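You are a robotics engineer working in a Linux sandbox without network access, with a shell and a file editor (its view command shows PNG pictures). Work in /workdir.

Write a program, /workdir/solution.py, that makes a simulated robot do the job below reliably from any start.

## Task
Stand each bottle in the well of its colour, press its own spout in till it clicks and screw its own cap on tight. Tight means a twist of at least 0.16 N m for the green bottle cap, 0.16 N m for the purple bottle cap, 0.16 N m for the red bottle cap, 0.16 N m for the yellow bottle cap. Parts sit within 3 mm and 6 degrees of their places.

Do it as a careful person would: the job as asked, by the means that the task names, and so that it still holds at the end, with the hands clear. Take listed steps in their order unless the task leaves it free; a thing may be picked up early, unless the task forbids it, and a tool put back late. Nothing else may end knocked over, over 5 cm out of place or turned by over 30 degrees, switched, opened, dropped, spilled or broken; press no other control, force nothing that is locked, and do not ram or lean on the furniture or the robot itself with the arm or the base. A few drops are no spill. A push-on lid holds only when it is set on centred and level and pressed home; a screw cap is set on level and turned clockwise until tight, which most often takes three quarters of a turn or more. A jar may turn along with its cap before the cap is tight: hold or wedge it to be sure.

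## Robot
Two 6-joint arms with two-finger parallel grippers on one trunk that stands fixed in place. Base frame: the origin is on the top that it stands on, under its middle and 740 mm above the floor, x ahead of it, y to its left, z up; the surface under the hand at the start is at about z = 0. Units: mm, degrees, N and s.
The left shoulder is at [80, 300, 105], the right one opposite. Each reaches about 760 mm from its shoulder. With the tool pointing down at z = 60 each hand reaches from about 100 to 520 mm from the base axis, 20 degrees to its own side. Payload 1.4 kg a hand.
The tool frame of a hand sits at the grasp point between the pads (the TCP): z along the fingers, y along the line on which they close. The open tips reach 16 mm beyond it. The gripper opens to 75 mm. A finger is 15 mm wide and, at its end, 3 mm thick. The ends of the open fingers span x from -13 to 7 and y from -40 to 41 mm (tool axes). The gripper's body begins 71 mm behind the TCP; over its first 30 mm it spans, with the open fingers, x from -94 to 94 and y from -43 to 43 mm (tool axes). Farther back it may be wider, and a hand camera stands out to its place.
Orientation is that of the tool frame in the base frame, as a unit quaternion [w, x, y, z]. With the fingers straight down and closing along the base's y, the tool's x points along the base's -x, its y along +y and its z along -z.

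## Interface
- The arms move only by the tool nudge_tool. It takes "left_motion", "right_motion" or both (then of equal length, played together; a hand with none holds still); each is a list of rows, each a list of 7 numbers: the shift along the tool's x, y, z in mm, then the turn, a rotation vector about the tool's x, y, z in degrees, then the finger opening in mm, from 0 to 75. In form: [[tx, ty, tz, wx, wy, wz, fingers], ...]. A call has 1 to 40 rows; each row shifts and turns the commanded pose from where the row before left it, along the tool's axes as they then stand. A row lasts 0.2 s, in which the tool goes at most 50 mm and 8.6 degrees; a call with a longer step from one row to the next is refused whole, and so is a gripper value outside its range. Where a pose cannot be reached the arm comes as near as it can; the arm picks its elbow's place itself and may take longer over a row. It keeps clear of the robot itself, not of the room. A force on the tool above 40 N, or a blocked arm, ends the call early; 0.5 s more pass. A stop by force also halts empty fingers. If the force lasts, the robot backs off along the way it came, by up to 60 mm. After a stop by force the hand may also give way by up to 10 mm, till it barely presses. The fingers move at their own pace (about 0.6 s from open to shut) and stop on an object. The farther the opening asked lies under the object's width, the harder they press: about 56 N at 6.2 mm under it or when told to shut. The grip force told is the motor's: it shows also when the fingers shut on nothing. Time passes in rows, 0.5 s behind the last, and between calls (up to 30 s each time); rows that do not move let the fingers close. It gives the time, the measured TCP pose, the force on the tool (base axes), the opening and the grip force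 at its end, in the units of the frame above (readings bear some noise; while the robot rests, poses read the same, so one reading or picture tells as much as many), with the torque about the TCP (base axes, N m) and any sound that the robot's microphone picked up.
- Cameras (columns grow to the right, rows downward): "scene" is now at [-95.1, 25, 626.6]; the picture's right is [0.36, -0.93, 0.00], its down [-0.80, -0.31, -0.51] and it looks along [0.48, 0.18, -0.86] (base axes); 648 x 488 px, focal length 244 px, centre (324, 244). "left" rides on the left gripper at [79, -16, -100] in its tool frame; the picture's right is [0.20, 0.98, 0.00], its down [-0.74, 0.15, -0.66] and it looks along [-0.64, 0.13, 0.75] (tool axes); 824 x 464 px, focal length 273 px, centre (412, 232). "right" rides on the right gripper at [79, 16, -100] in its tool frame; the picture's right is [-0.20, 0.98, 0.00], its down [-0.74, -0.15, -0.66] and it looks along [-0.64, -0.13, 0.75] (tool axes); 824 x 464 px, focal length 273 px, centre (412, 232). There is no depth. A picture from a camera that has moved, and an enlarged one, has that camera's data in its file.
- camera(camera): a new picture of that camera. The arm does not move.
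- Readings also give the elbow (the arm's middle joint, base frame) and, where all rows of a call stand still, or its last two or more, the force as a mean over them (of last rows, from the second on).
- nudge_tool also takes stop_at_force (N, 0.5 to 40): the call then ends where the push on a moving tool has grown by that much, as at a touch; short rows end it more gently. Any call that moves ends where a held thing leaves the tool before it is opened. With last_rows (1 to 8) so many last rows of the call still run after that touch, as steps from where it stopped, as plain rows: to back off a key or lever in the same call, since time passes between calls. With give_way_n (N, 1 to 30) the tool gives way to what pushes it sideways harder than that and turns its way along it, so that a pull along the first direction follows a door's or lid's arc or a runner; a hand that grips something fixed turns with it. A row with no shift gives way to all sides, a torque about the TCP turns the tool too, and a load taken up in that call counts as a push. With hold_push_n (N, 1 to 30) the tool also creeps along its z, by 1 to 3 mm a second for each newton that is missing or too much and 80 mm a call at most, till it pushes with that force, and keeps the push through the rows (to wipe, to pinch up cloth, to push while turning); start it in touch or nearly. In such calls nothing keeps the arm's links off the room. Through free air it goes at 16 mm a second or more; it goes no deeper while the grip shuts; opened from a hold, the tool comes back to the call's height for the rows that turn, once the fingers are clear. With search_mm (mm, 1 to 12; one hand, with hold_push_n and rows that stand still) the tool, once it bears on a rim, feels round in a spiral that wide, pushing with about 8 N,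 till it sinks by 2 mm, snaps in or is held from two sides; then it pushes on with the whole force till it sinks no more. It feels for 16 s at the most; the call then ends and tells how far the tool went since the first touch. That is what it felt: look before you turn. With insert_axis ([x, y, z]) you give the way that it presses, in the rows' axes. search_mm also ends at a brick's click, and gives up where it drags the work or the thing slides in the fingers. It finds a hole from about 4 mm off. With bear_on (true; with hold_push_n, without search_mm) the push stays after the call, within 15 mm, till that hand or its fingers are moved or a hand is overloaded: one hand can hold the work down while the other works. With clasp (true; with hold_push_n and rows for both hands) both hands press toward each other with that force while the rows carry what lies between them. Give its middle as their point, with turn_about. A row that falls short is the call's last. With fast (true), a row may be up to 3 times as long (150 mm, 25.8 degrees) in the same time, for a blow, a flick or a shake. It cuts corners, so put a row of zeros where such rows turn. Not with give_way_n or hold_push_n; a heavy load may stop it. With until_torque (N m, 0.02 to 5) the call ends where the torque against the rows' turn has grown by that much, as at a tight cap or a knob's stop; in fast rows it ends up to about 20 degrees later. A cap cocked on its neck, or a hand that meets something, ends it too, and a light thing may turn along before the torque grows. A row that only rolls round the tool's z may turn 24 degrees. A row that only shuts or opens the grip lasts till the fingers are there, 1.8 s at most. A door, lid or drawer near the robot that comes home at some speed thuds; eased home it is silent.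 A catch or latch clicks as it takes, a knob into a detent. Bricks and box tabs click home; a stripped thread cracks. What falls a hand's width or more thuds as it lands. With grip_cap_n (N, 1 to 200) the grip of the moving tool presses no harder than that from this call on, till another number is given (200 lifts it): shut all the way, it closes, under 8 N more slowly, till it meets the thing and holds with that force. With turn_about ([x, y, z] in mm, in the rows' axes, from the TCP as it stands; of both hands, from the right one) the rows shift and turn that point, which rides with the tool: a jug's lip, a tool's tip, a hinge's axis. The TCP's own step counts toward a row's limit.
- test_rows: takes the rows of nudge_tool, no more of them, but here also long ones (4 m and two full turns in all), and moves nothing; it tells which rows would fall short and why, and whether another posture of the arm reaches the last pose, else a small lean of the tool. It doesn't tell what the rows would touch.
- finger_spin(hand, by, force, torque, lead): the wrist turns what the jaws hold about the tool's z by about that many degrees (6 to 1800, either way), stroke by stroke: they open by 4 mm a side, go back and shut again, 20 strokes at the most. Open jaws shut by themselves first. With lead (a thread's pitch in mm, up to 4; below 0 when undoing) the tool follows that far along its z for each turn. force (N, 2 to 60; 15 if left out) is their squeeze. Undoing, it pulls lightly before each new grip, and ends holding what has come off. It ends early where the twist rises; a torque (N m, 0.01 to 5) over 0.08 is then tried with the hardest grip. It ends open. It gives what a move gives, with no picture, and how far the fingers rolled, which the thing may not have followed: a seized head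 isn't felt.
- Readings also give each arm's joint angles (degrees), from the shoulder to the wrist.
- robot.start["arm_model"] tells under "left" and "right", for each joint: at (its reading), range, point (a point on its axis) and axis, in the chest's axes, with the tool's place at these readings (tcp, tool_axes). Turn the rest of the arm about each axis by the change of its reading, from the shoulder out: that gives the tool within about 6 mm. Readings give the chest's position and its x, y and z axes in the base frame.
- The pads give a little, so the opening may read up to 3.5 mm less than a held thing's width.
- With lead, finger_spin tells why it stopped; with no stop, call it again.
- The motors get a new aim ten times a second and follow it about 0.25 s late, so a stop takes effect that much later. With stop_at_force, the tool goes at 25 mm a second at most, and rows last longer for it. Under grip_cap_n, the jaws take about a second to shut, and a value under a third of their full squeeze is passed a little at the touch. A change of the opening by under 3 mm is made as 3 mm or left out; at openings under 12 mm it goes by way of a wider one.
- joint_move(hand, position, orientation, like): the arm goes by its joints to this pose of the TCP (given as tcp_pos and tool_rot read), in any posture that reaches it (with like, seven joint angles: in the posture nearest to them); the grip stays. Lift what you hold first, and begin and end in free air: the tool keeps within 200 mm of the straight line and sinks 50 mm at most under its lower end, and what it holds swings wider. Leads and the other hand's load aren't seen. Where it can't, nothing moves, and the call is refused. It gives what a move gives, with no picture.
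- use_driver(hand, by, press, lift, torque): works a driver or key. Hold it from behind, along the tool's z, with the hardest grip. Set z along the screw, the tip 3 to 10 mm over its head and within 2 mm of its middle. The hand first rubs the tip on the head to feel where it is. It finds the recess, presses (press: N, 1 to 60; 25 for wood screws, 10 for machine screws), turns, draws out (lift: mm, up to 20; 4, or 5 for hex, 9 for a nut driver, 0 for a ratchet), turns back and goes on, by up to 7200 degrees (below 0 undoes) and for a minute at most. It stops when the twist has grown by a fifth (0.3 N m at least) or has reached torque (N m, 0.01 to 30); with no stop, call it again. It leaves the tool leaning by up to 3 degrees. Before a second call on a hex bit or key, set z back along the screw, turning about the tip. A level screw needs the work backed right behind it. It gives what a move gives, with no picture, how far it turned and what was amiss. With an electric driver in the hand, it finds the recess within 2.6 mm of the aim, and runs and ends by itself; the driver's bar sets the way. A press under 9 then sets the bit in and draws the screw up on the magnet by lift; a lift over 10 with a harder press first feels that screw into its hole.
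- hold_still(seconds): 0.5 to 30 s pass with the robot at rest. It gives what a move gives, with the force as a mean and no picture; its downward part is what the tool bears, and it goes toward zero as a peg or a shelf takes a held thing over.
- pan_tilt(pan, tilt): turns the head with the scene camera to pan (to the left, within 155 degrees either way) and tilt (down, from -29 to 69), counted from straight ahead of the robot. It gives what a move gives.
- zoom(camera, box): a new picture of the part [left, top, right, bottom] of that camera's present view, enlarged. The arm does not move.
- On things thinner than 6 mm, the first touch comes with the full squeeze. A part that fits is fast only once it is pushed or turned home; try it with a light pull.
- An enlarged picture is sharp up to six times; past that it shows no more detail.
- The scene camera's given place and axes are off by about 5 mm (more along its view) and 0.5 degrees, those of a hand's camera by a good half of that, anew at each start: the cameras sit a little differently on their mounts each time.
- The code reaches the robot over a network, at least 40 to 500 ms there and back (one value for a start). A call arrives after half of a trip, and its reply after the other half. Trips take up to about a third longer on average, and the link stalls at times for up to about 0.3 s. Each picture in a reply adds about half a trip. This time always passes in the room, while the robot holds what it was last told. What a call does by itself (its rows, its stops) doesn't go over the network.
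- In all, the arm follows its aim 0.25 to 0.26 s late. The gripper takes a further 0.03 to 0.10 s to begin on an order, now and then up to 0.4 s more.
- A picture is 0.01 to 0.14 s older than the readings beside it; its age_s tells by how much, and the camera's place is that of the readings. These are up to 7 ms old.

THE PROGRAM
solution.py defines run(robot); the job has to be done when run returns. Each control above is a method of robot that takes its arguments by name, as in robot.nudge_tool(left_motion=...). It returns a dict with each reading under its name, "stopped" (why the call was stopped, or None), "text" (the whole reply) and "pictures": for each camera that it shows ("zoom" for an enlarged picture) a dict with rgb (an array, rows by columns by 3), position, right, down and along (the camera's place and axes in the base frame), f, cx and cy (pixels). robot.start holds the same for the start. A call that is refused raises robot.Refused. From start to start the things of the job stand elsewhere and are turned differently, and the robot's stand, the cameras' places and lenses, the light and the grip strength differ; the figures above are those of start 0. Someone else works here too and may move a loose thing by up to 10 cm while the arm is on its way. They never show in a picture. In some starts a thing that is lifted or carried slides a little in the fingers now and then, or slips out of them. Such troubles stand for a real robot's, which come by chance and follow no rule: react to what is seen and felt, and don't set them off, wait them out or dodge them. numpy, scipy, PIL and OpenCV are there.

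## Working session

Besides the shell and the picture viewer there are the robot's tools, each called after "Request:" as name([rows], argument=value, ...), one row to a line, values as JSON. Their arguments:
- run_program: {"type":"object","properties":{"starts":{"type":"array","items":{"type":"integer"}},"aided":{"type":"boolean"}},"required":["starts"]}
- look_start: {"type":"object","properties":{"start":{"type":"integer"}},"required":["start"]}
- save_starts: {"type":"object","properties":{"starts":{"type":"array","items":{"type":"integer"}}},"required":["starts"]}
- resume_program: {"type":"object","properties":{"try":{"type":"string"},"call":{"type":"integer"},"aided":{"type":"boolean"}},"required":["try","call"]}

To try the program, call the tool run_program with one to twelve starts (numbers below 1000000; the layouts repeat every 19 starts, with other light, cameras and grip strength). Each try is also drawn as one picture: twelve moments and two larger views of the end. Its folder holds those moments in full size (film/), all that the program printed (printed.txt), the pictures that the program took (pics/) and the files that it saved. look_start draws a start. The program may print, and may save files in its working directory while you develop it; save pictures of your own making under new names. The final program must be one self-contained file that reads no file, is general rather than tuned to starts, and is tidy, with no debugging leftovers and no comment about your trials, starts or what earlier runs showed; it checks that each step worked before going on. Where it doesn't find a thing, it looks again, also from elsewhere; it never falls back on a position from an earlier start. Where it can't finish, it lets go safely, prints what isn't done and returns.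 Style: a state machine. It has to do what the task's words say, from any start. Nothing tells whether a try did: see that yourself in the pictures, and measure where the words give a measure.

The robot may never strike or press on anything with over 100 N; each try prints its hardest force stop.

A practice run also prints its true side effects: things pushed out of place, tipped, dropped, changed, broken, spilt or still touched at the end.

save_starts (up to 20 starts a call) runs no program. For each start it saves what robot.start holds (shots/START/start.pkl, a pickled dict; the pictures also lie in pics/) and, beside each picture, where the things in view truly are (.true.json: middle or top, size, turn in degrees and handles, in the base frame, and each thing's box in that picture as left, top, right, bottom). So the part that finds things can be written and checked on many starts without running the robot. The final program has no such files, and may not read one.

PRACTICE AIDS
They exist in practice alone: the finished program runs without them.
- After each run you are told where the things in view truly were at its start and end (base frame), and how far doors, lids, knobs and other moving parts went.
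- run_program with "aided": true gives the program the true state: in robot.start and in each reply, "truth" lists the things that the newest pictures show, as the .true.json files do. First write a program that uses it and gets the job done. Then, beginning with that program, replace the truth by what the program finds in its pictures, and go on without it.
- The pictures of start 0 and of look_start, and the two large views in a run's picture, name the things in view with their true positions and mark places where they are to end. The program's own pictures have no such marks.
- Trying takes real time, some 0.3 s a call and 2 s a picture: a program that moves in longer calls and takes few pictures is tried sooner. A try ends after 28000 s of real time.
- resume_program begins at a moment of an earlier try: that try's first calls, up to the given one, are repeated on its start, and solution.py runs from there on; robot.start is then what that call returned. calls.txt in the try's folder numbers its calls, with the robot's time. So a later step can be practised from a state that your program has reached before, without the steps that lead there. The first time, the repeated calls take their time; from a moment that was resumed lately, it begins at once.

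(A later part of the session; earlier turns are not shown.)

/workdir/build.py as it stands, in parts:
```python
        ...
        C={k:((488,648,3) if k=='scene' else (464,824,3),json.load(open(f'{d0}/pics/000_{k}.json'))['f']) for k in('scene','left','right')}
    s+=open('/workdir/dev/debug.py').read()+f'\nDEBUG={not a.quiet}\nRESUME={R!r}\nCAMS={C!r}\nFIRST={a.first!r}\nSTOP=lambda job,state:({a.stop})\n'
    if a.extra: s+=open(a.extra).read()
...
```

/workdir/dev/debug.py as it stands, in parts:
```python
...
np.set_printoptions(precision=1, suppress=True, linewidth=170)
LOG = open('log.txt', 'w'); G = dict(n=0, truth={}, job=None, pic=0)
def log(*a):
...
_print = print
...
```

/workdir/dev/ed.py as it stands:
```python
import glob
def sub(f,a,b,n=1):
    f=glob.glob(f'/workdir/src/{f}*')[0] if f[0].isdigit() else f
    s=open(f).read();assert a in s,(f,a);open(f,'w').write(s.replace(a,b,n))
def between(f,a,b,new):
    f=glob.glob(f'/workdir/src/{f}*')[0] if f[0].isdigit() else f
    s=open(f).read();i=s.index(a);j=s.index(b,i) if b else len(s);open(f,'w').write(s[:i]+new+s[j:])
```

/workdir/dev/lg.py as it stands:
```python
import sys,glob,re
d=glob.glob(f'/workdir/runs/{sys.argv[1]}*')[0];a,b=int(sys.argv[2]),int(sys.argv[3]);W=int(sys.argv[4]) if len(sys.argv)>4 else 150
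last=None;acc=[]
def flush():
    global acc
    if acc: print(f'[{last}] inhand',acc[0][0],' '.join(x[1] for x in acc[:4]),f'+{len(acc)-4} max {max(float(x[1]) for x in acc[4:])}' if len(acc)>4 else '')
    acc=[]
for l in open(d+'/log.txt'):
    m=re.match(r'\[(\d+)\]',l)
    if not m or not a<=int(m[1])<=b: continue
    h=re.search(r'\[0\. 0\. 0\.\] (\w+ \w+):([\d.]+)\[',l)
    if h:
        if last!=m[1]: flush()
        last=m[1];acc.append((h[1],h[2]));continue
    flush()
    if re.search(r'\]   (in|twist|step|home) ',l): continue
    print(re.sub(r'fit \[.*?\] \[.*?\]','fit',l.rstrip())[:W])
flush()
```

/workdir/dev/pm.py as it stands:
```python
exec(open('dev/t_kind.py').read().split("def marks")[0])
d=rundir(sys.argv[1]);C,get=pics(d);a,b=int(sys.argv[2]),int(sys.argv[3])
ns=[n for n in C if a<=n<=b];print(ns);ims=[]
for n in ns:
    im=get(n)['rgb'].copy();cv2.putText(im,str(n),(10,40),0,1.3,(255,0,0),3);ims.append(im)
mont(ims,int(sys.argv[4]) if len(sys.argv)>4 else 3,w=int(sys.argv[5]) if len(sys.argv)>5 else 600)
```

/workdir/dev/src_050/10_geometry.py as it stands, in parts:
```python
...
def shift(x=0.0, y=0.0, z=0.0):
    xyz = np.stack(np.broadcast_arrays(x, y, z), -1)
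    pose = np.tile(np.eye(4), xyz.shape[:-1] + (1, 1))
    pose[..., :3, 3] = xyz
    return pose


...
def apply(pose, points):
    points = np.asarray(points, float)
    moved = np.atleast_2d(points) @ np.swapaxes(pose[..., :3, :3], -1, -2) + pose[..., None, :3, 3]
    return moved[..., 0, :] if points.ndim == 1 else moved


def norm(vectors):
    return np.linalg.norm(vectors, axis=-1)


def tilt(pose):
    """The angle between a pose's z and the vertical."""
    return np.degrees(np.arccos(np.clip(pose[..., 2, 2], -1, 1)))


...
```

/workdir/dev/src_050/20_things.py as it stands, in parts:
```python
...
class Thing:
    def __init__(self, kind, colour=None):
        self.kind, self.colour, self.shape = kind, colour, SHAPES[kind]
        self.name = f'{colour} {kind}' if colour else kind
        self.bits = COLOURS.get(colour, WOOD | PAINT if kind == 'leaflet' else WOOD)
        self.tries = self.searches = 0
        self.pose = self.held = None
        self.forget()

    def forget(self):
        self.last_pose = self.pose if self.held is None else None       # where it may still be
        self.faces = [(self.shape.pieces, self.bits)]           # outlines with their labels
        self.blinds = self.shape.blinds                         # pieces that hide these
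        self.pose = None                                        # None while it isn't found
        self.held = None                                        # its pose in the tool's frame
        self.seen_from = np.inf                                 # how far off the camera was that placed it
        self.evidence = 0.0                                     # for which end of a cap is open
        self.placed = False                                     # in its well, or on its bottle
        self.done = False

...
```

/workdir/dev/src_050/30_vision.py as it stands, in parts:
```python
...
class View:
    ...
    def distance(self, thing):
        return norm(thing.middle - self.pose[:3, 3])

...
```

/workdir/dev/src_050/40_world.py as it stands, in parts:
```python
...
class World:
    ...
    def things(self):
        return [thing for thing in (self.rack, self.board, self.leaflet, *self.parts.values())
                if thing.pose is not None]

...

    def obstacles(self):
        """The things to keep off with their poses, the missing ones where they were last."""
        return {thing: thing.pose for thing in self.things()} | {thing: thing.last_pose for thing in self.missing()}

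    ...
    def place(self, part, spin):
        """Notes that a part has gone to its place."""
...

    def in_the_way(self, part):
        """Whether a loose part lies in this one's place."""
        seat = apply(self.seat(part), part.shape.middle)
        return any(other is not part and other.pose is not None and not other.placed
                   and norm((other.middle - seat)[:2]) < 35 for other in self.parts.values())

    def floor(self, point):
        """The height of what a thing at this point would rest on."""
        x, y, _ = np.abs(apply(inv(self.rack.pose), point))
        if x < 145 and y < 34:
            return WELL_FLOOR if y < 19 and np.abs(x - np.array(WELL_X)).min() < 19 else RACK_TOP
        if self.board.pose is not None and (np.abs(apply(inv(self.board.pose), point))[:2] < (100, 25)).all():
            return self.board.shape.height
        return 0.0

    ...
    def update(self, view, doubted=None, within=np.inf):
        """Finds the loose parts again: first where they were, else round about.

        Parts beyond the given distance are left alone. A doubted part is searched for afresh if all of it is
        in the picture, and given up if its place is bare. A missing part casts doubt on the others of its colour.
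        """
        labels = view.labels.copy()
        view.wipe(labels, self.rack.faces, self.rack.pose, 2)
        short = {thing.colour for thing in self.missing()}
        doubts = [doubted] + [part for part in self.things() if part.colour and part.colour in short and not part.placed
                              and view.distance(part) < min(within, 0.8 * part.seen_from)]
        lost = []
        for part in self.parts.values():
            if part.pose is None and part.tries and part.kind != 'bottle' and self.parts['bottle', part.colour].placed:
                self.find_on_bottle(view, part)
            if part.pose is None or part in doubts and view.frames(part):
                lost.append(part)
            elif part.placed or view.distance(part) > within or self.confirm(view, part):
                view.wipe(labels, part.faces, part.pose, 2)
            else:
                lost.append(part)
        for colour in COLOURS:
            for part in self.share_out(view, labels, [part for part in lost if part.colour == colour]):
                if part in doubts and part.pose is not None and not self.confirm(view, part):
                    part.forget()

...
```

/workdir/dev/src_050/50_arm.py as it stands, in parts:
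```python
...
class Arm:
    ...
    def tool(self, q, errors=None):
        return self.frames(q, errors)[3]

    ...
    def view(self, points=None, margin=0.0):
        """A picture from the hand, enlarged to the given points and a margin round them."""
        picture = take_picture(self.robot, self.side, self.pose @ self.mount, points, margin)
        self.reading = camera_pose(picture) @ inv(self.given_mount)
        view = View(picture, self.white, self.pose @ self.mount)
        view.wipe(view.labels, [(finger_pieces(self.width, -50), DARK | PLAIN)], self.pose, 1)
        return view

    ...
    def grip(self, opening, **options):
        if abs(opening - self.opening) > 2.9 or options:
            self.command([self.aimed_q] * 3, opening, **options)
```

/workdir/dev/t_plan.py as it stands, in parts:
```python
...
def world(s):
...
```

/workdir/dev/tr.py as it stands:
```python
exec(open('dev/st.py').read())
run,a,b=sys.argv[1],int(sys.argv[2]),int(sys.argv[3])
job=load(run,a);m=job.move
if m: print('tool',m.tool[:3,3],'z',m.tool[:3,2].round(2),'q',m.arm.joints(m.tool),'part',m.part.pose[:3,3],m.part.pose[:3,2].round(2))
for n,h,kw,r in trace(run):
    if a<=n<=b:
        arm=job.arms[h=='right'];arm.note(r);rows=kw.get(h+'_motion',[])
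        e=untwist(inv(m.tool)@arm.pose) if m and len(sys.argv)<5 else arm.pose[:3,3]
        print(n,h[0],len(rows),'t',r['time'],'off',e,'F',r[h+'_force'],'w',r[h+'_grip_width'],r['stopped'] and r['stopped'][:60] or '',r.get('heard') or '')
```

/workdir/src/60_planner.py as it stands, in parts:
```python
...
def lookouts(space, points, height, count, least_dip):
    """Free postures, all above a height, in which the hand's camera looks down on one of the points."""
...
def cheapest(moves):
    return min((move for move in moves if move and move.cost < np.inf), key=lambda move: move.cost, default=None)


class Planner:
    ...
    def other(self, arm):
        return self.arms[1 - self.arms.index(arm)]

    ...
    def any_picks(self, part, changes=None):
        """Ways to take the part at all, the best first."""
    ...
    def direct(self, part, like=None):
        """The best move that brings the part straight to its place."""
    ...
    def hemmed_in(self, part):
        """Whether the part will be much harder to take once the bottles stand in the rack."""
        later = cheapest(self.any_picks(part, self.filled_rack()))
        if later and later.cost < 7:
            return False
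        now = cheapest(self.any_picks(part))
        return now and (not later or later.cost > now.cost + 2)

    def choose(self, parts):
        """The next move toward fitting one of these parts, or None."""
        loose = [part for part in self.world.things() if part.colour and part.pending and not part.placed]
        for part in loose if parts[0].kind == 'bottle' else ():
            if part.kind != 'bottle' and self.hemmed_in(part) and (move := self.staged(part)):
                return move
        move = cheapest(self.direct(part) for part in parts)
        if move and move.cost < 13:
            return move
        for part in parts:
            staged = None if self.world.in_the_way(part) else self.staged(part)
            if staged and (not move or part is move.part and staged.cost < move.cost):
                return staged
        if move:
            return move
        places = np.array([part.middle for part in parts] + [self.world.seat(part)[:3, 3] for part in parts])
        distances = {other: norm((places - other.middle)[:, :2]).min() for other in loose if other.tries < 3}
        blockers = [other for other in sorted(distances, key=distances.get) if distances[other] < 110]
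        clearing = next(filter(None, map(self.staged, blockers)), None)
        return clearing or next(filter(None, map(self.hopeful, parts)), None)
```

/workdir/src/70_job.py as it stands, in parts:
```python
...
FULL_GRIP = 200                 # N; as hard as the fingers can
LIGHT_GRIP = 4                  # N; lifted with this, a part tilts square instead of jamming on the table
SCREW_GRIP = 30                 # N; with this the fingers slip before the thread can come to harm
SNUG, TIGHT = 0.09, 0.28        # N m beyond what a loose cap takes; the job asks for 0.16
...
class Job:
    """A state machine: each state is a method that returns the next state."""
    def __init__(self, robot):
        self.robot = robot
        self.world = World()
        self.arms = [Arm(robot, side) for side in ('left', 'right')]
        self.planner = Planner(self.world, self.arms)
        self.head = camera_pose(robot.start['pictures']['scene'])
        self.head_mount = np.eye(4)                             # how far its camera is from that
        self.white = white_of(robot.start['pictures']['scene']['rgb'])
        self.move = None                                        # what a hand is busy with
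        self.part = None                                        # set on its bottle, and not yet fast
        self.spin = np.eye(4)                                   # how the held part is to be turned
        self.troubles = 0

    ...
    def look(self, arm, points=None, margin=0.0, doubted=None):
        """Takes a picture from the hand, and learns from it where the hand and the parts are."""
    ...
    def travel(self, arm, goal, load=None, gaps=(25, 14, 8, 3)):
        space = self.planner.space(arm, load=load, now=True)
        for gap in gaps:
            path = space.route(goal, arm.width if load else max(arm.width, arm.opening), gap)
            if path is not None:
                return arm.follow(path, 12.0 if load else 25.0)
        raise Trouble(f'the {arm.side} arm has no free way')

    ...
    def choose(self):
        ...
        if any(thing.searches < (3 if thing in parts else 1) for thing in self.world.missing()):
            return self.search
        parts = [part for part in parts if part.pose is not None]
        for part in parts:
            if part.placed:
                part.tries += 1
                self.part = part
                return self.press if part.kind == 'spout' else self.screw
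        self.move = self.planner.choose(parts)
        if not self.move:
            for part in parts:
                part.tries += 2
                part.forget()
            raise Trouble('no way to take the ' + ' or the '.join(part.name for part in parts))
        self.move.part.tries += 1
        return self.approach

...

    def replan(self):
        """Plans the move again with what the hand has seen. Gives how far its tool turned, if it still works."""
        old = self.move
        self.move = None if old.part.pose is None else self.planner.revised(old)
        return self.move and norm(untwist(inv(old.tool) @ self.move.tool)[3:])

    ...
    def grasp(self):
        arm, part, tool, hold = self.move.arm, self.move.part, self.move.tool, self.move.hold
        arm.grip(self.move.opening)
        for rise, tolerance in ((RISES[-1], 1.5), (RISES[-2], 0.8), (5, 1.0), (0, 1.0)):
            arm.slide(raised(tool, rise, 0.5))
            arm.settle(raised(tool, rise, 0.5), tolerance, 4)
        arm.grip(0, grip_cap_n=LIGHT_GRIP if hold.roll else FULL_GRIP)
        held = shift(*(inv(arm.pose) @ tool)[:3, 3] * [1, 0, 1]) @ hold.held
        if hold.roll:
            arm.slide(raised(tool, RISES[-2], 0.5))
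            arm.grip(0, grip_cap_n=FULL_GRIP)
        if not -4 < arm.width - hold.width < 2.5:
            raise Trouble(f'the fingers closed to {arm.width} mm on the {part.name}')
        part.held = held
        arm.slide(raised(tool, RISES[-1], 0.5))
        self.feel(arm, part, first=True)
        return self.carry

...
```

```bash
cd /workdir && python dev/lg.py 052_start194 249 276 | cut -c1-220; python dev/tr.py 052_start194 249 272 | cut -c1-200; python dev/pm.py 052_start194 240 276 3 600
```

```text
[249] fit rack:0.40 board:0.67 green bottle:0.37 purple bottle:0.39 red bottle:0.35 yellow bottle:0.67 green cap:0.98 purple cap:0.94 red cap:0.94 yel
[249] == approach yellow bottle left stage cost 18.7 w21.5 o35.5 pitch 3 t=0 cpu=33
[252] fit yellow bottle:0.66
[255] fit yellow bottle:0.70
[255] == grasp yellow bottle left stage cost 11.2 w21.5 o35.5 pitch 3 t=0 cpu=36
[270] STOP stopped in row 2 (left hand): the held thing left the tool; the commanded pose is now the measured one []
[270] grasp: the fingers closed to 0.0 mm on the yellow bottle
[270] == recover t=502 cpu=36
[273] fit
[273] == choose t=0 cpu=36
[276] fit rack:0.41 board:0.62 green bottle:0.38 purple bottle:0.38 red bottle:0.33 green cap:0.98 purple cap:0.94 red cap:0.94 yellow cap:0.81 green 
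[276] changed yellow bottle [814.1 481.3  44. ] [845.5 478.3  18. ] dot -0.0 ev 0.00
[276] == approach green spout left stage cost 7.3 w20.4 o34.4 pitch 70 t=0 cpu=39
tool [804.3 478.3  86.7] z [ 0.9  0.3 -0.1] q [ 13.1  80.  -63.7 -12.    6.5 -24.2] part [815.5 482.2  -0. ] [0. 0. 1.]
250 l 3 t 465.4 off [-160.5  145.5 -619.   -45.5   56.7   -6.2] F [0.0, -0.1, -0.6] w 75.1  
251 l 31 t 472.5 off [-19.7  43.  -32.1 -18.8   9.  -64.3] F [-8.4, -1.8, -0.3] w 75.1  
253 l 3 t 477.2 off [-21.7  41.8 -31.4 -18.4   8.5 -64.3] F [0.1, 0.1, 0.1] w 35.1  
254 l 13 t 480.7 off [-34.2 -11.7 -16.6  -0.9  -0.3  -0.2] F [2.0, -0.1, 1.0] w 35.1  
256 l 2 t 482.4 off [-22.9  -7.5 -19.   -1.5   0.6   0.3] F [2.1, 0.4, -0.5] w 35.1  
257 l 2 t 483.7 off [-28.7 -13.5 -20.2  -1.1   0.2   0.1] F [1.4, 0.8, 0.1] w 35.1  
258 l 2 t 484.9 off [-30.4 -14.2 -20.   -1.   -0.3   0. ] F [2.5, 1.5, 0.0] w 35.1  
259 l 4 t 486.6 off [-25.3 -12.4 -12.9  -0.7  -1.   -0. ] F [-4.5, -0.4, 0.3] w 35.1  
260 l 2 t 487.9 off [-23.4 -11.2 -13.   -0.7  -0.9  -0.1] F [-0.7, -0.7, 0.5] w 35.1  
261 l 2 t 489.2 off [-17.5  -8.8 -12.5  -0.7  -0.2   0.1] F [-1.5, -0.4, 0.9] w 35.1  
262 l 4 t 490.8 off [-3.2 -2.2 -4.2 -0.8 -0.2  0.2] F [-1.4, -0.8, 1.4] w 35.1  
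263 l 2 t 492.0 off [-2.2 -1.7 -1.2 -0.6 -0.5  0. ] F [-1.2, -0.8, 0.7] w 35.1  
264 l 2 t 493.2 off [ 1.8 -0.2 -0.6 -0.8 -0.3  0.1] F [-0.8, 0.1, 0.1] w 35.1  
265 l 2 t 494.4 off [ 2.  -0.2 -1.  -0.6 -0.6  0. ] F [-0.4, 0.4, 0.0] w 35.1  
266 l 2 t 495.7 off [ 1.9 -0.2 -1.1 -0.7 -0.5  0.1] F [0.1, 0.4, -0.2] w 35.1  
267 l 2 t 497.0 off [ 1.5  0.3 -1.  -0.7 -0.5  0.1] F [0.4, -0.5, -0.6] w 35.1  
268 l 3 t 498.8 off [ 2.5  0.7 -2.2 -1.1  0.3  0.2] F [-1.5, -0.2, -0.3] w 26.6  
269 l 4 t 501.0 off [ -7.5  -2.9 -13.3  -1.5   0.7   0.3] F [2.7, 1.2, -0.7] w 22.2  
270 l 3 t 502.3 off [ -8.8  -2.5 -13.1  -1.4   0.6   0.1] F [0.3, 0.1, -0.8] w 0.0 stopped in row 2 (left hand): the held thing left the tool;  
271 l 3 t 503.9 off [ -9.   -2.3 -13.1  -1.4   0.6   0.1] F [0.9, -0.5, 0.2] w 35.1  
272 l 6 t 505.9 off [-30.8 -12.3 -13.8  -1.9   1.3   0.3] F [-0.1, -0.3, -0.9] w 35.1  
[247, 249, 252, 255, 273, 276]
```

View /workdir/v/m.png

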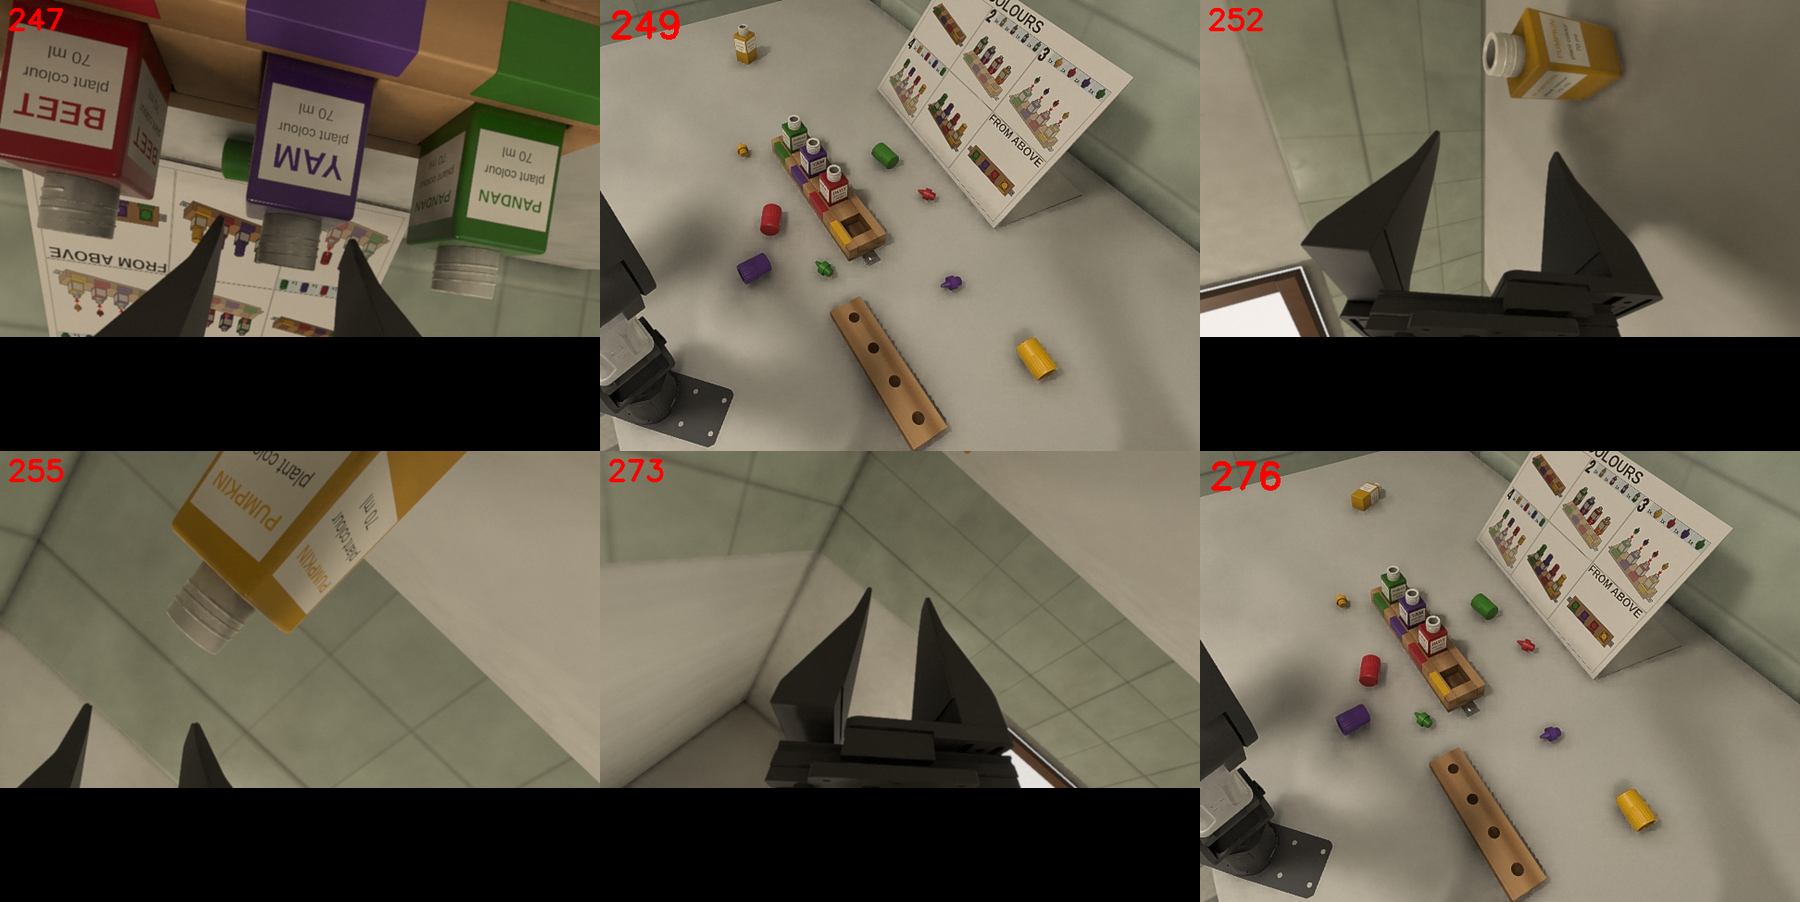

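```bash
cd /workdir && cat > /tmp/e6.py <<'E'
exec(open('dev/ed.py').read())
sub('20',"""        self.placed = False                                     # in its well""","""        self.examined = False                                   # from close above
        self.placed = False                                     # in its well""")
sub('40',"""    def obstacles(self):""","""    def loose(self):
        return [part for part in self.things() if part.colour and not part.placed]

    def obstacles(self):""")
between('40',"    def in_the_way(","    def floor(",'''    def in_the_way(self, part):
        """The loose parts that lie in this one's place."""
        seat = apply(self.seat(part), part.shape.middle)
        return [other for other in self.loose() if other is not part and norm((other.middle - seat)[:2]) < 35]

''')
sub('40',"""        doubts = [doubted] + [part for part in self.things() if part.colour and part.colour in short and not part.placed
                              and view.distance(part) < min(within, 0.8 * part.seen_from)]
""","""        doubts = [doubted] + [part for part in self.loose()
                              if part.colour in short and view.distance(part) < min(within, 0.8 * part.seen_from)]
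""")
between('60',"    def choose(self, parts):",None,'''    def blockers(self, part):
        """The loose parts that keep the hands from this one, the nearest first."""
        distances = {other: norm((other.middle - part.middle)[:2]) for other in self.world.loose() if other is not part}
        near = [other for other in sorted(distances, key=distances.get) if distances[other] < 110 and other.tries < 3]
        return near if not self.any_picks(part) and self.any_picks(part, dict.fromkeys(near)) else []

    def choose(self, parts):
        """The next move toward fitting one of these parts, or None."""
        for part in self.world.loose() if parts[0].kind == 'bottle' else ():
            if part.kind != 'bottle' and part.pending and self.hemmed_in(part) and (move := self.staged(part)):
                return move
        move = cheapest(self.direct(part) for part in parts)
        if move and move.cost < 13:
            return move
        for part in parts:
            staged = None if self.world.in_the_way(part) else self.staged(part)
            if staged and (not move or part is move.part and staged.cost < move.cost):
                return staged
        if move:
            return move
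        others = [other for part in parts for other in self.world.in_the_way(part) if other.pending]
        others += [other for part in parts + others for other in self.blockers(part)]
        clearing = next(filter(None, map(self.staged, others)), None)
        return clearing or next(filter(None, map(self.hopeful, parts)), None)
''')
sub('70',"""        self.move = self.planner.choose(parts)
        if not self.move:
            for part in parts:
                part.tries += 2
                part.forget()
""","""        for part in self.world.loose():
            if part.pending and not part.examined and not self.planner.any_picks(part):
                self.part = part
                return self.examine
        self.move = self.planner.choose(parts)
        if not self.move:
            for part in parts:
                part.tries += 2
                for thing in (*self.world.in_the_way(part), part):
                    thing.forget()
""")
sub('70',"""    def replan(self):""",'''    def examine(self):
        """Looks from close above at a part that seems impossible to take, in case it was misjudged."""
        part = self.part
        part.examined = True
        for least_dip in (65, 20):
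            for arm in sorted(self.planner.able, key=lambda arm: norm(arm.base[:3, 3] - part.middle)):
                postures = self.lookouts(arm, [part.middle], 6000, least_dip)
                if len(postures):
                    cameras = (arm.tool(postures) @ arm.mount)[:, :3, 3]
                    self.travel(arm, postures[norm(cameras - part.middle).argmin()])
                    self.look(arm, part.middle, 90, doubted=part)
                    part.examined = True
                    return self.choose
        return self.choose

    def replan(self):''')
sub('70',"""        self.part = None                                        # set on its bottle, and not yet fast
""","""        self.part = None                                        # to be examined, pressed or screwed
""")
sub('70',"""            arm.grip(0, grip_cap_n=FULL_GRIP)
        if not""","""            arm.grip(0, grip_cap_n=TIP_GRIP)
        if not""")
sub('70',"""SCREW_GRIP = 30 ""","""TIP_GRIP = 10                   # N; a harder grip may squeeze a round part out of the fingertips
SCREW_GRIP = 30 """)
E
python /tmp/e6.py && grep -n "examined" src/*.py; ls runs/052_start194/s025*; cat dev/x_far.py | head -30
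```

```text
src/20_things.py:135:        self.examined = False                                   # from close above
src/70_job.py:34:        self.part = None                                        # to be examined, pressed or screwed
src/70_job.py:178:            if part.pending and not part.examined and not self.planner.any_picks(part):
src/70_job.py:221:        part.examined = True
src/70_job.py:229:                    part.examined = True
runs/052_start194/s0255_grasp.pkl
def run(robot):
    arm = Arm(robot, 'right')
    home = np.array([-10, 10, -10, 40, 0, 0.])
    for q in ([-10, 62, -70, 15, 0, 0], [-10, 58, -70, 40, 18, -47], [-10, 76, -69, -1, 0, 0], [-10, 70, -62, 0, 0, 0], [-10, 50, -50, 35, 0, 0]):
        goal = arm.tool(np.array(q, float)); out = []
        arm.follow([home]); arm.follow([arm.joints(raised(goal, 35, 0.5))]); out.append(f'{(arm.pose - raised(goal, 35, 0.5))[2, 3]:.1f}')
        for rise in (35, 20, 5, 0):
            g = raised(goal, rise, 0.5); arm.slide(g); out.append(f'| {(arm.pose - g)[2, 3]:.1f}')
            for i in range(4): arm.settle(g, 1, 1); out.append(f'{(arm.pose - g)[2, 3]:.1f}')
        _print(*out, (arm.pose - g)[:3, 3])
```

```bash
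cd /workdir && cat > /tmp/e7.py <<'E'
exec(open('dev/ed.py').read())
sub('20',"""        self.examined = False                                   # from close above
""","")
sub('20',"""        self.tries = self.searches = 0
""","""        self.tries = self.searches = 0
        self.examined = False                                   # from close above
""")
sub('70',"""doubted=part)
                    part.examined = True
""","""doubted=part)
""")
sub('70',"""                    thing.forget()
""","""                    thing.forget()
                    thing.examined = False
""")
sub('dev/debug.py',"LOG = open(","Thing.examined = False\nLOG = open(")
E
python /tmp/e7.py; cat > dev/x_tip.py <<'E'
_grasp = Job.grasp
def grasp(job):
    job.move.tool = job.move.tool @ shift(z=-SHORT)
    r = _grasp(job); _print('grasped', job.move.arm.width); return r
Job.grasp = grasp
_lay = Job.lay_down
def lay_down(job):
    a, p = job.move.arm, job.move.part; h = p.held.copy(); _print('width', a.width)
    r = _lay(job); _print('laid', p.middle, tilt(p.pose), 'goal', job.move.goal[:3, 3]); return r
Job.lay_down = lay_down
E
cat > dev/tip.sh <<'E'
(echo "SHORT=$1; TIP_GRIP=$2"; cat dev/x_tip.py) > /tmp/x.py
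python build.py --resume 052_start194 255 --stop "state in ('choose','recover')" --extra /tmp/x.py
E
sh dev/tip.sh 0 200
```

```text
['/workdir/runs/052_start194/s0255_grasp.pkl']
```

Request:
resume_program(try="052_start194", call=255)

```text
start 194: the program ran to its end; ended at 542 s after 33 calls; force stops 0; side effects: none; picture: runs/053_start194/film.png
truly, at the start (base frame, mm): green bottle middle [294.0, 461.0, 44.0], turned 31.0 degrees; purple bottle middle [659.0, 442.0, 44.0], turned -116.0 degrees; red bottle middle [363.0, 351.0, 44.0], turned 180.0 degrees; green spout middle [297.0, 141.0, 11.0], turned -116.0 degrees; green bottle cap middle [560.0, 96.0, 16.0], turned 51.0 degrees; purple spout middle [324.0, -50.0, 11.0], turned -56.0 degrees; purple bottle cap middle [264.0, 241.0, 16.0], turned 139.0 degrees; red spout middle [492.0, 9.0, 11.0], turned -106.0 degrees; red bottle cap middle [359.0, 249.0, 16.0], turned 14.0 degrees; yellow spout middle [509.0, 365.0, 11.0], turned -144.0 degrees; yellow bottle cap middle [237.0, -170.0, 16.0], turned -142.0 degrees; spout board middle [175.0, 23.0, 8.0], turned -135.0 degrees; bottle leaflet middle [675.0, -52.0, 133.0], turned -141.0 degrees
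truly, at the end (base frame, mm): green bottle middle [527.0, 261.0, 52.0], turned -45.0 degrees; purple bottle middle [477.0, 211.0, 52.0], turned -136.0 degrees; yellow bottle middle [408.0, -136.0, 44.0], turned 19.0 degrees; green spout middle [297.0, 141.0, 11.0], turned -116.0 degrees; green bottle cap middle [560.0, 96.0, 16.0], turned 51.0 degrees; purple spout middle [324.0, -50.0, 11.0], turned -56.0 degrees; purple bottle cap middle [264.0, 241.0, 16.0], turned 139.0 degrees; red spout middle [492.0, 9.0, 11.0], turned -106.0 degrees; red bottle cap middle [359.0, 249.0, 16.0], turned 14.0 degrees; yellow bottle cap middle [237.0, -170.0, 16.0], turned -142.0 degrees; bottle leaflet middle [675.0, -52.0, 133.0], turned -141.0 degrees; spout board middle [175.0, 23.0, 8.0], turned -135.0 degrees
grasped 21.8
width 21.8
laid [ 413.7 -136.3   44. ] 0.007365406829635175 goal [ 414.5 -137.1    0. ]
calls 288 done gb pb rb
```

```bash
cd /workdir && python dev/tr.py 053_start194 264 272 | cut -c1-120; sh dev/tip.sh 1 200
```

```text
tool [802.9 477.2  86.7] z [ 0.9  0.3 -0.1] q [ 12.8  78.8 -61.3 -13.1   7.7 -24.1] part [814.1 481.3  -0. ] [ 0. -0.  1
264 l 4 t 493.2 off [-2.3 -1.5 -2.6 -0.2  0.3  0. ] F [-4.1, -0.1, 1.6] w 35.1  
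265 l 2 t 494.4 off [-3.6 -3.  -2.7  0.4  0.  -0. ] F [7.0, 2.4, -0.4] w 35.1  
266 l 2 t 495.7 off [-3.6 -1.7 -2.5  0.2 -0.  -0. ] F [0.1, -0.1, 0.6] w 35.1  
267 l 2 t 497.0 off [ 1.  -1.1 -0.7  0.4  0.1 -0. ] F [4.7, 1.1, 0.7] w 35.1  
268 l 2 t 498.3 off [-0.1  0.6  0.4 -0.1 -0.2 -0.1] F [8.9, 2.8, -1.3] w 35.1  
269 l 3 t 500.8 off [-2.5 -0.1  0.8 -0.3 -0.6 -0.1] F [-1.4, -0.5, 1.1] w 24.1  
270 l 4 t 502.5 off [ -3.7  -0.1 -10.2  -0.7   0.7   0.2] F [1.0, 0.2, -1.6] w 24.1  
271 l 3 t 503.9 off [ -4.8  -0.5 -10.9  -0.9   1.    0.3] F [0.0, 0.1, -1.0] w 21.8  
272 l 4 t 505.6 off [ -9.6  -2.1 -19.5  -1.3   2.1   0.5] F [0.6, 0.2, -1.5] w 21.8  
['/workdir/runs/052_start194/s0255_grasp.pkl']
```

Request:
resume_program(try="052_start194", call=255)

```text
start 194: the program ran to its end; ended at 542 s after 31 calls; force stops 0; side effects: none; picture: runs/054_start194/film.png
truly, at the start (base frame, mm): green bottle middle [294.0, 461.0, 44.0], turned 31.0 degrees; purple bottle middle [659.0, 442.0, 44.0], turned -116.0 degrees; red bottle middle [363.0, 351.0, 44.0], turned 180.0 degrees; green spout middle [297.0, 141.0, 11.0], turned -116.0 degrees; green bottle cap middle [560.0, 96.0, 16.0], turned 51.0 degrees; purple spout middle [324.0, -50.0, 11.0], turned -56.0 degrees; purple bottle cap middle [264.0, 241.0, 16.0], turned 139.0 degrees; red spout middle [492.0, 9.0, 11.0], turned -106.0 degrees; red bottle cap middle [359.0, 249.0, 16.0], turned 14.0 degrees; yellow spout middle [509.0, 365.0, 11.0], turned -144.0 degrees; yellow bottle cap middle [237.0, -170.0, 16.0], turned -142.0 degrees; spout board middle [175.0, 23.0, 8.0], turned -135.0 degrees; bottle leaflet middle [675.0, -52.0, 133.0], turned -141.0 degrees
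truly, at the end (base frame, mm): green bottle middle [527.0, 261.0, 52.0], turned -45.0 degrees; purple bottle middle [477.0, 211.0, 52.0], turned -136.0 degrees; red bottle middle [425.0, 160.0, 52.0], turned 135.0 degrees; yellow bottle middle [408.0, -134.0, 44.0], turned 13.0 degrees; green spout middle [297.0, 141.0, 11.0], turned -116.0 degrees; green bottle cap middle [560.0, 96.0, 16.0], turned 51.0 degrees; purple spout middle [324.0, -50.0, 11.0], turned -56.0 degrees; purple bottle cap middle [264.0, 241.0, 16.0], turned 139.0 degrees; red bottle cap middle [359.0, 249.0, 16.0], turned 14.0 degrees; yellow bottle cap middle [237.0, -170.0, 16.0], turned -142.0 degrees; bottle leaflet middle [675.0, -52.0, 133.0], turned -141.0 degrees; spout board middle [175.0, 23.0, 8.0], turned -135.0 degrees
grasped 22.2
width 22.2
laid [ 412.9 -135.8   44. ] 0.0032723605789202895 goal [ 414.5 -137.1    0. ]
calls 286 done gb pb rb
```

```bash
cd /workdir && python dev/tr.py 054_start194 264 272 | cut -c1-120; sh dev/tip.sh 1 10
```

```text
tool [802.9 477.2  86.7] z [ 0.9  0.3 -0.1] q [ 12.8  78.8 -61.3 -13.1   7.7 -24.1] part [814.1 481.3  -0. ] [ 0. -0.  1
264 l 2 t 492.7 off [-17.9  -8.5 -11.4  -0.1  -0.    0. ] F [-1.2, 0.5, 1.5] w 35.1  
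265 l 4 t 494.3 off [-3.  -1.8 -4.5 -0.2  0.1 -0. ] F [-0.2, -0.2, 0.2] w 35.1  
266 l 2 t 495.5 off [-4.9 -2.4 -3.5 -0.  -0.1  0. ] F [6.1, 1.3, -0.4] w 35.1  
267 l 2 t 496.7 off [ 1.   0.6 -1.  -0.2  0.1 -0. ] F [-0.5, -0.8, -0.3] w 35.1  
268 l 2 t 497.9 off [ 0.6  0.1 -1.  -0.2  0.1 -0. ] F [2.6, 1.4, -0.2] w 35.1  
269 l 3 t 499.9 off [ 0.7 -0.3 -1.3 -0.1 -0.  -0. ] F [0.4, 0.0, 1.3] w 25.5  
270 l 4 t 502.1 off [ -5.1  -2.  -11.3  -0.5   0.8   0.3] F [10.7, 2.9, -1.3] w 23.3  
271 l 3 t 503.6 off [ -4.5  -2.1 -11.2  -0.6   0.9   0.4] F [-0.1, -0.2, -1.4] w 22.2  
272 l 4 t 505.2 off [-10.8  -5.  -20.   -1.    1.9   0.5] F [2.1, 0.4, -0.8] w 22.2  
['/workdir/runs/052_start194/s0255_grasp.pkl']
```

Request:
resume_program(try="052_start194", call=255)

```text
start 194: the program ran to its end; ended at 542 s after 31 calls; force stops 0; side effects: none; picture: runs/055_start194/film.png
truly, at the start (base frame, mm): green bottle middle [294.0, 461.0, 44.0], turned 31.0 degrees; purple bottle middle [659.0, 442.0, 44.0], turned -116.0 degrees; red bottle middle [363.0, 351.0, 44.0], turned 180.0 degrees; green spout middle [297.0, 141.0, 11.0], turned -116.0 degrees; green bottle cap middle [560.0, 96.0, 16.0], turned 51.0 degrees; purple spout middle [324.0, -50.0, 11.0], turned -56.0 degrees; purple bottle cap middle [264.0, 241.0, 16.0], turned 139.0 degrees; red spout middle [492.0, 9.0, 11.0], turned -106.0 degrees; red bottle cap middle [359.0, 249.0, 16.0], turned 14.0 degrees; yellow spout middle [509.0, 365.0, 11.0], turned -144.0 degrees; yellow bottle cap middle [237.0, -170.0, 16.0], turned -142.0 degrees; spout board middle [175.0, 23.0, 8.0], turned -135.0 degrees; bottle leaflet middle [675.0, -52.0, 133.0], turned -141.0 degrees
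truly, at the end (base frame, mm): green bottle middle [527.0, 261.0, 52.0], turned -45.0 degrees; purple bottle middle [477.0, 211.0, 52.0], turned -136.0 degrees; red bottle middle [425.0, 160.0, 52.0], turned 135.0 degrees; yellow bottle middle [409.0, -134.0, 44.0], turned 14.0 degrees; green spout middle [297.0, 141.0, 11.0], turned -116.0 degrees; green bottle cap middle [560.0, 96.0, 16.0], turned 51.0 degrees; purple spout middle [324.0, -50.0, 11.0], turned -56.0 degrees; purple bottle cap middle [264.0, 241.0, 16.0], turned 139.0 degrees; red bottle cap middle [359.0, 249.0, 16.0], turned 14.0 degrees; yellow bottle cap middle [237.0, -170.0, 16.0], turned -142.0 degrees; bottle leaflet middle [675.0, -52.0, 133.0], turned -141.0 degrees; spout board middle [175.0, 23.0, 8.0], turned -135.0 degrees
grasped 22.9
width 22.2
laid [ 414.3 -134.8   44. ] 0.0010083359542468692 goal [ 414.5 -137.1    0. ]
calls 286 done gb pb rb
```

```bash
cd /workdir && python dev/tr.py 055_start194 264 272 | cut -c1-120
```

```text
tool [802.9 477.2  86.7] z [ 0.9  0.3 -0.1] q [ 12.8  78.8 -61.3 -13.1   7.7 -24.1] part [814.1 481.3  -0. ] [ 0. -0.  1
264 l 2 t 492.7 off [-17.9  -8.5 -11.4  -0.1  -0.    0. ] F [-1.2, 0.5, 1.5] w 35.1  
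265 l 4 t 494.3 off [-3.  -1.8 -4.5 -0.2  0.1 -0. ] F [-0.2, -0.2, 0.2] w 35.1  
266 l 2 t 495.5 off [-4.9 -2.4 -3.5 -0.  -0.1  0. ] F [6.1, 1.3, -0.4] w 35.1  
267 l 2 t 496.7 off [ 1.   0.6 -1.  -0.2  0.1 -0. ] F [-0.5, -0.8, -0.3] w 35.1  
268 l 2 t 497.9 off [ 0.6  0.1 -1.  -0.2  0.1 -0. ] F [2.6, 1.4, -0.2] w 35.1  
269 l 3 t 499.9 off [ 0.7 -0.3 -1.3 -0.1 -0.  -0. ] F [0.4, 0.0, 1.3] w 25.5  
270 l 4 t 502.1 off [ -5.1  -2.  -11.3  -0.5   0.8   0.3] F [10.7, 2.9, -1.3] w 23.3  
271 l 3 t 503.6 off [ -4.2  -2.  -11.5  -0.5   0.8   0.3] F [4.2, 0.6, -1.0] w 23.3  
272 l 4 t 505.2 off [-10.   -3.7 -20.4  -1.2   2.4   0.5] F [-4.0, -1.0, -0.5] w 22.9  
```

```bash
cd /workdir && ls && ls runs | tail -30 && wc -l src/* && cat dev/tip.sh
```

```text
build.py
data
dev
pics
runs
shots
solution.py
src
start0
v
050_start172
050_start173
050_start174
050_start175
050_start177
050_start180
050_start182
050_start185
050_start186
050_start195
050_start198
050_start206
051_start172
051_start185
051_start186
052_start181
052_start183
052_start184
052_start188
052_start189
052_start190
052_start191
052_start192
052_start193
052_start194
052_start196
052_start197
053_start194
054_start194
055_start194
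   109 src/10_geometry.py
   145 src/20_things.py
   321 src/30_vision.py
   235 src/40_world.py
   248 src/50_arm.py
   468 src/60_planner.py
   539 src/70_job.py
  2065 total
(echo "SHORT=$1; TIP_GRIP=$2"; cat dev/x_tip.py) > /tmp/x.py
python build.py --resume 052_start194 255 --stop "state in ('choose','recover')" --extra /tmp/x.py
```

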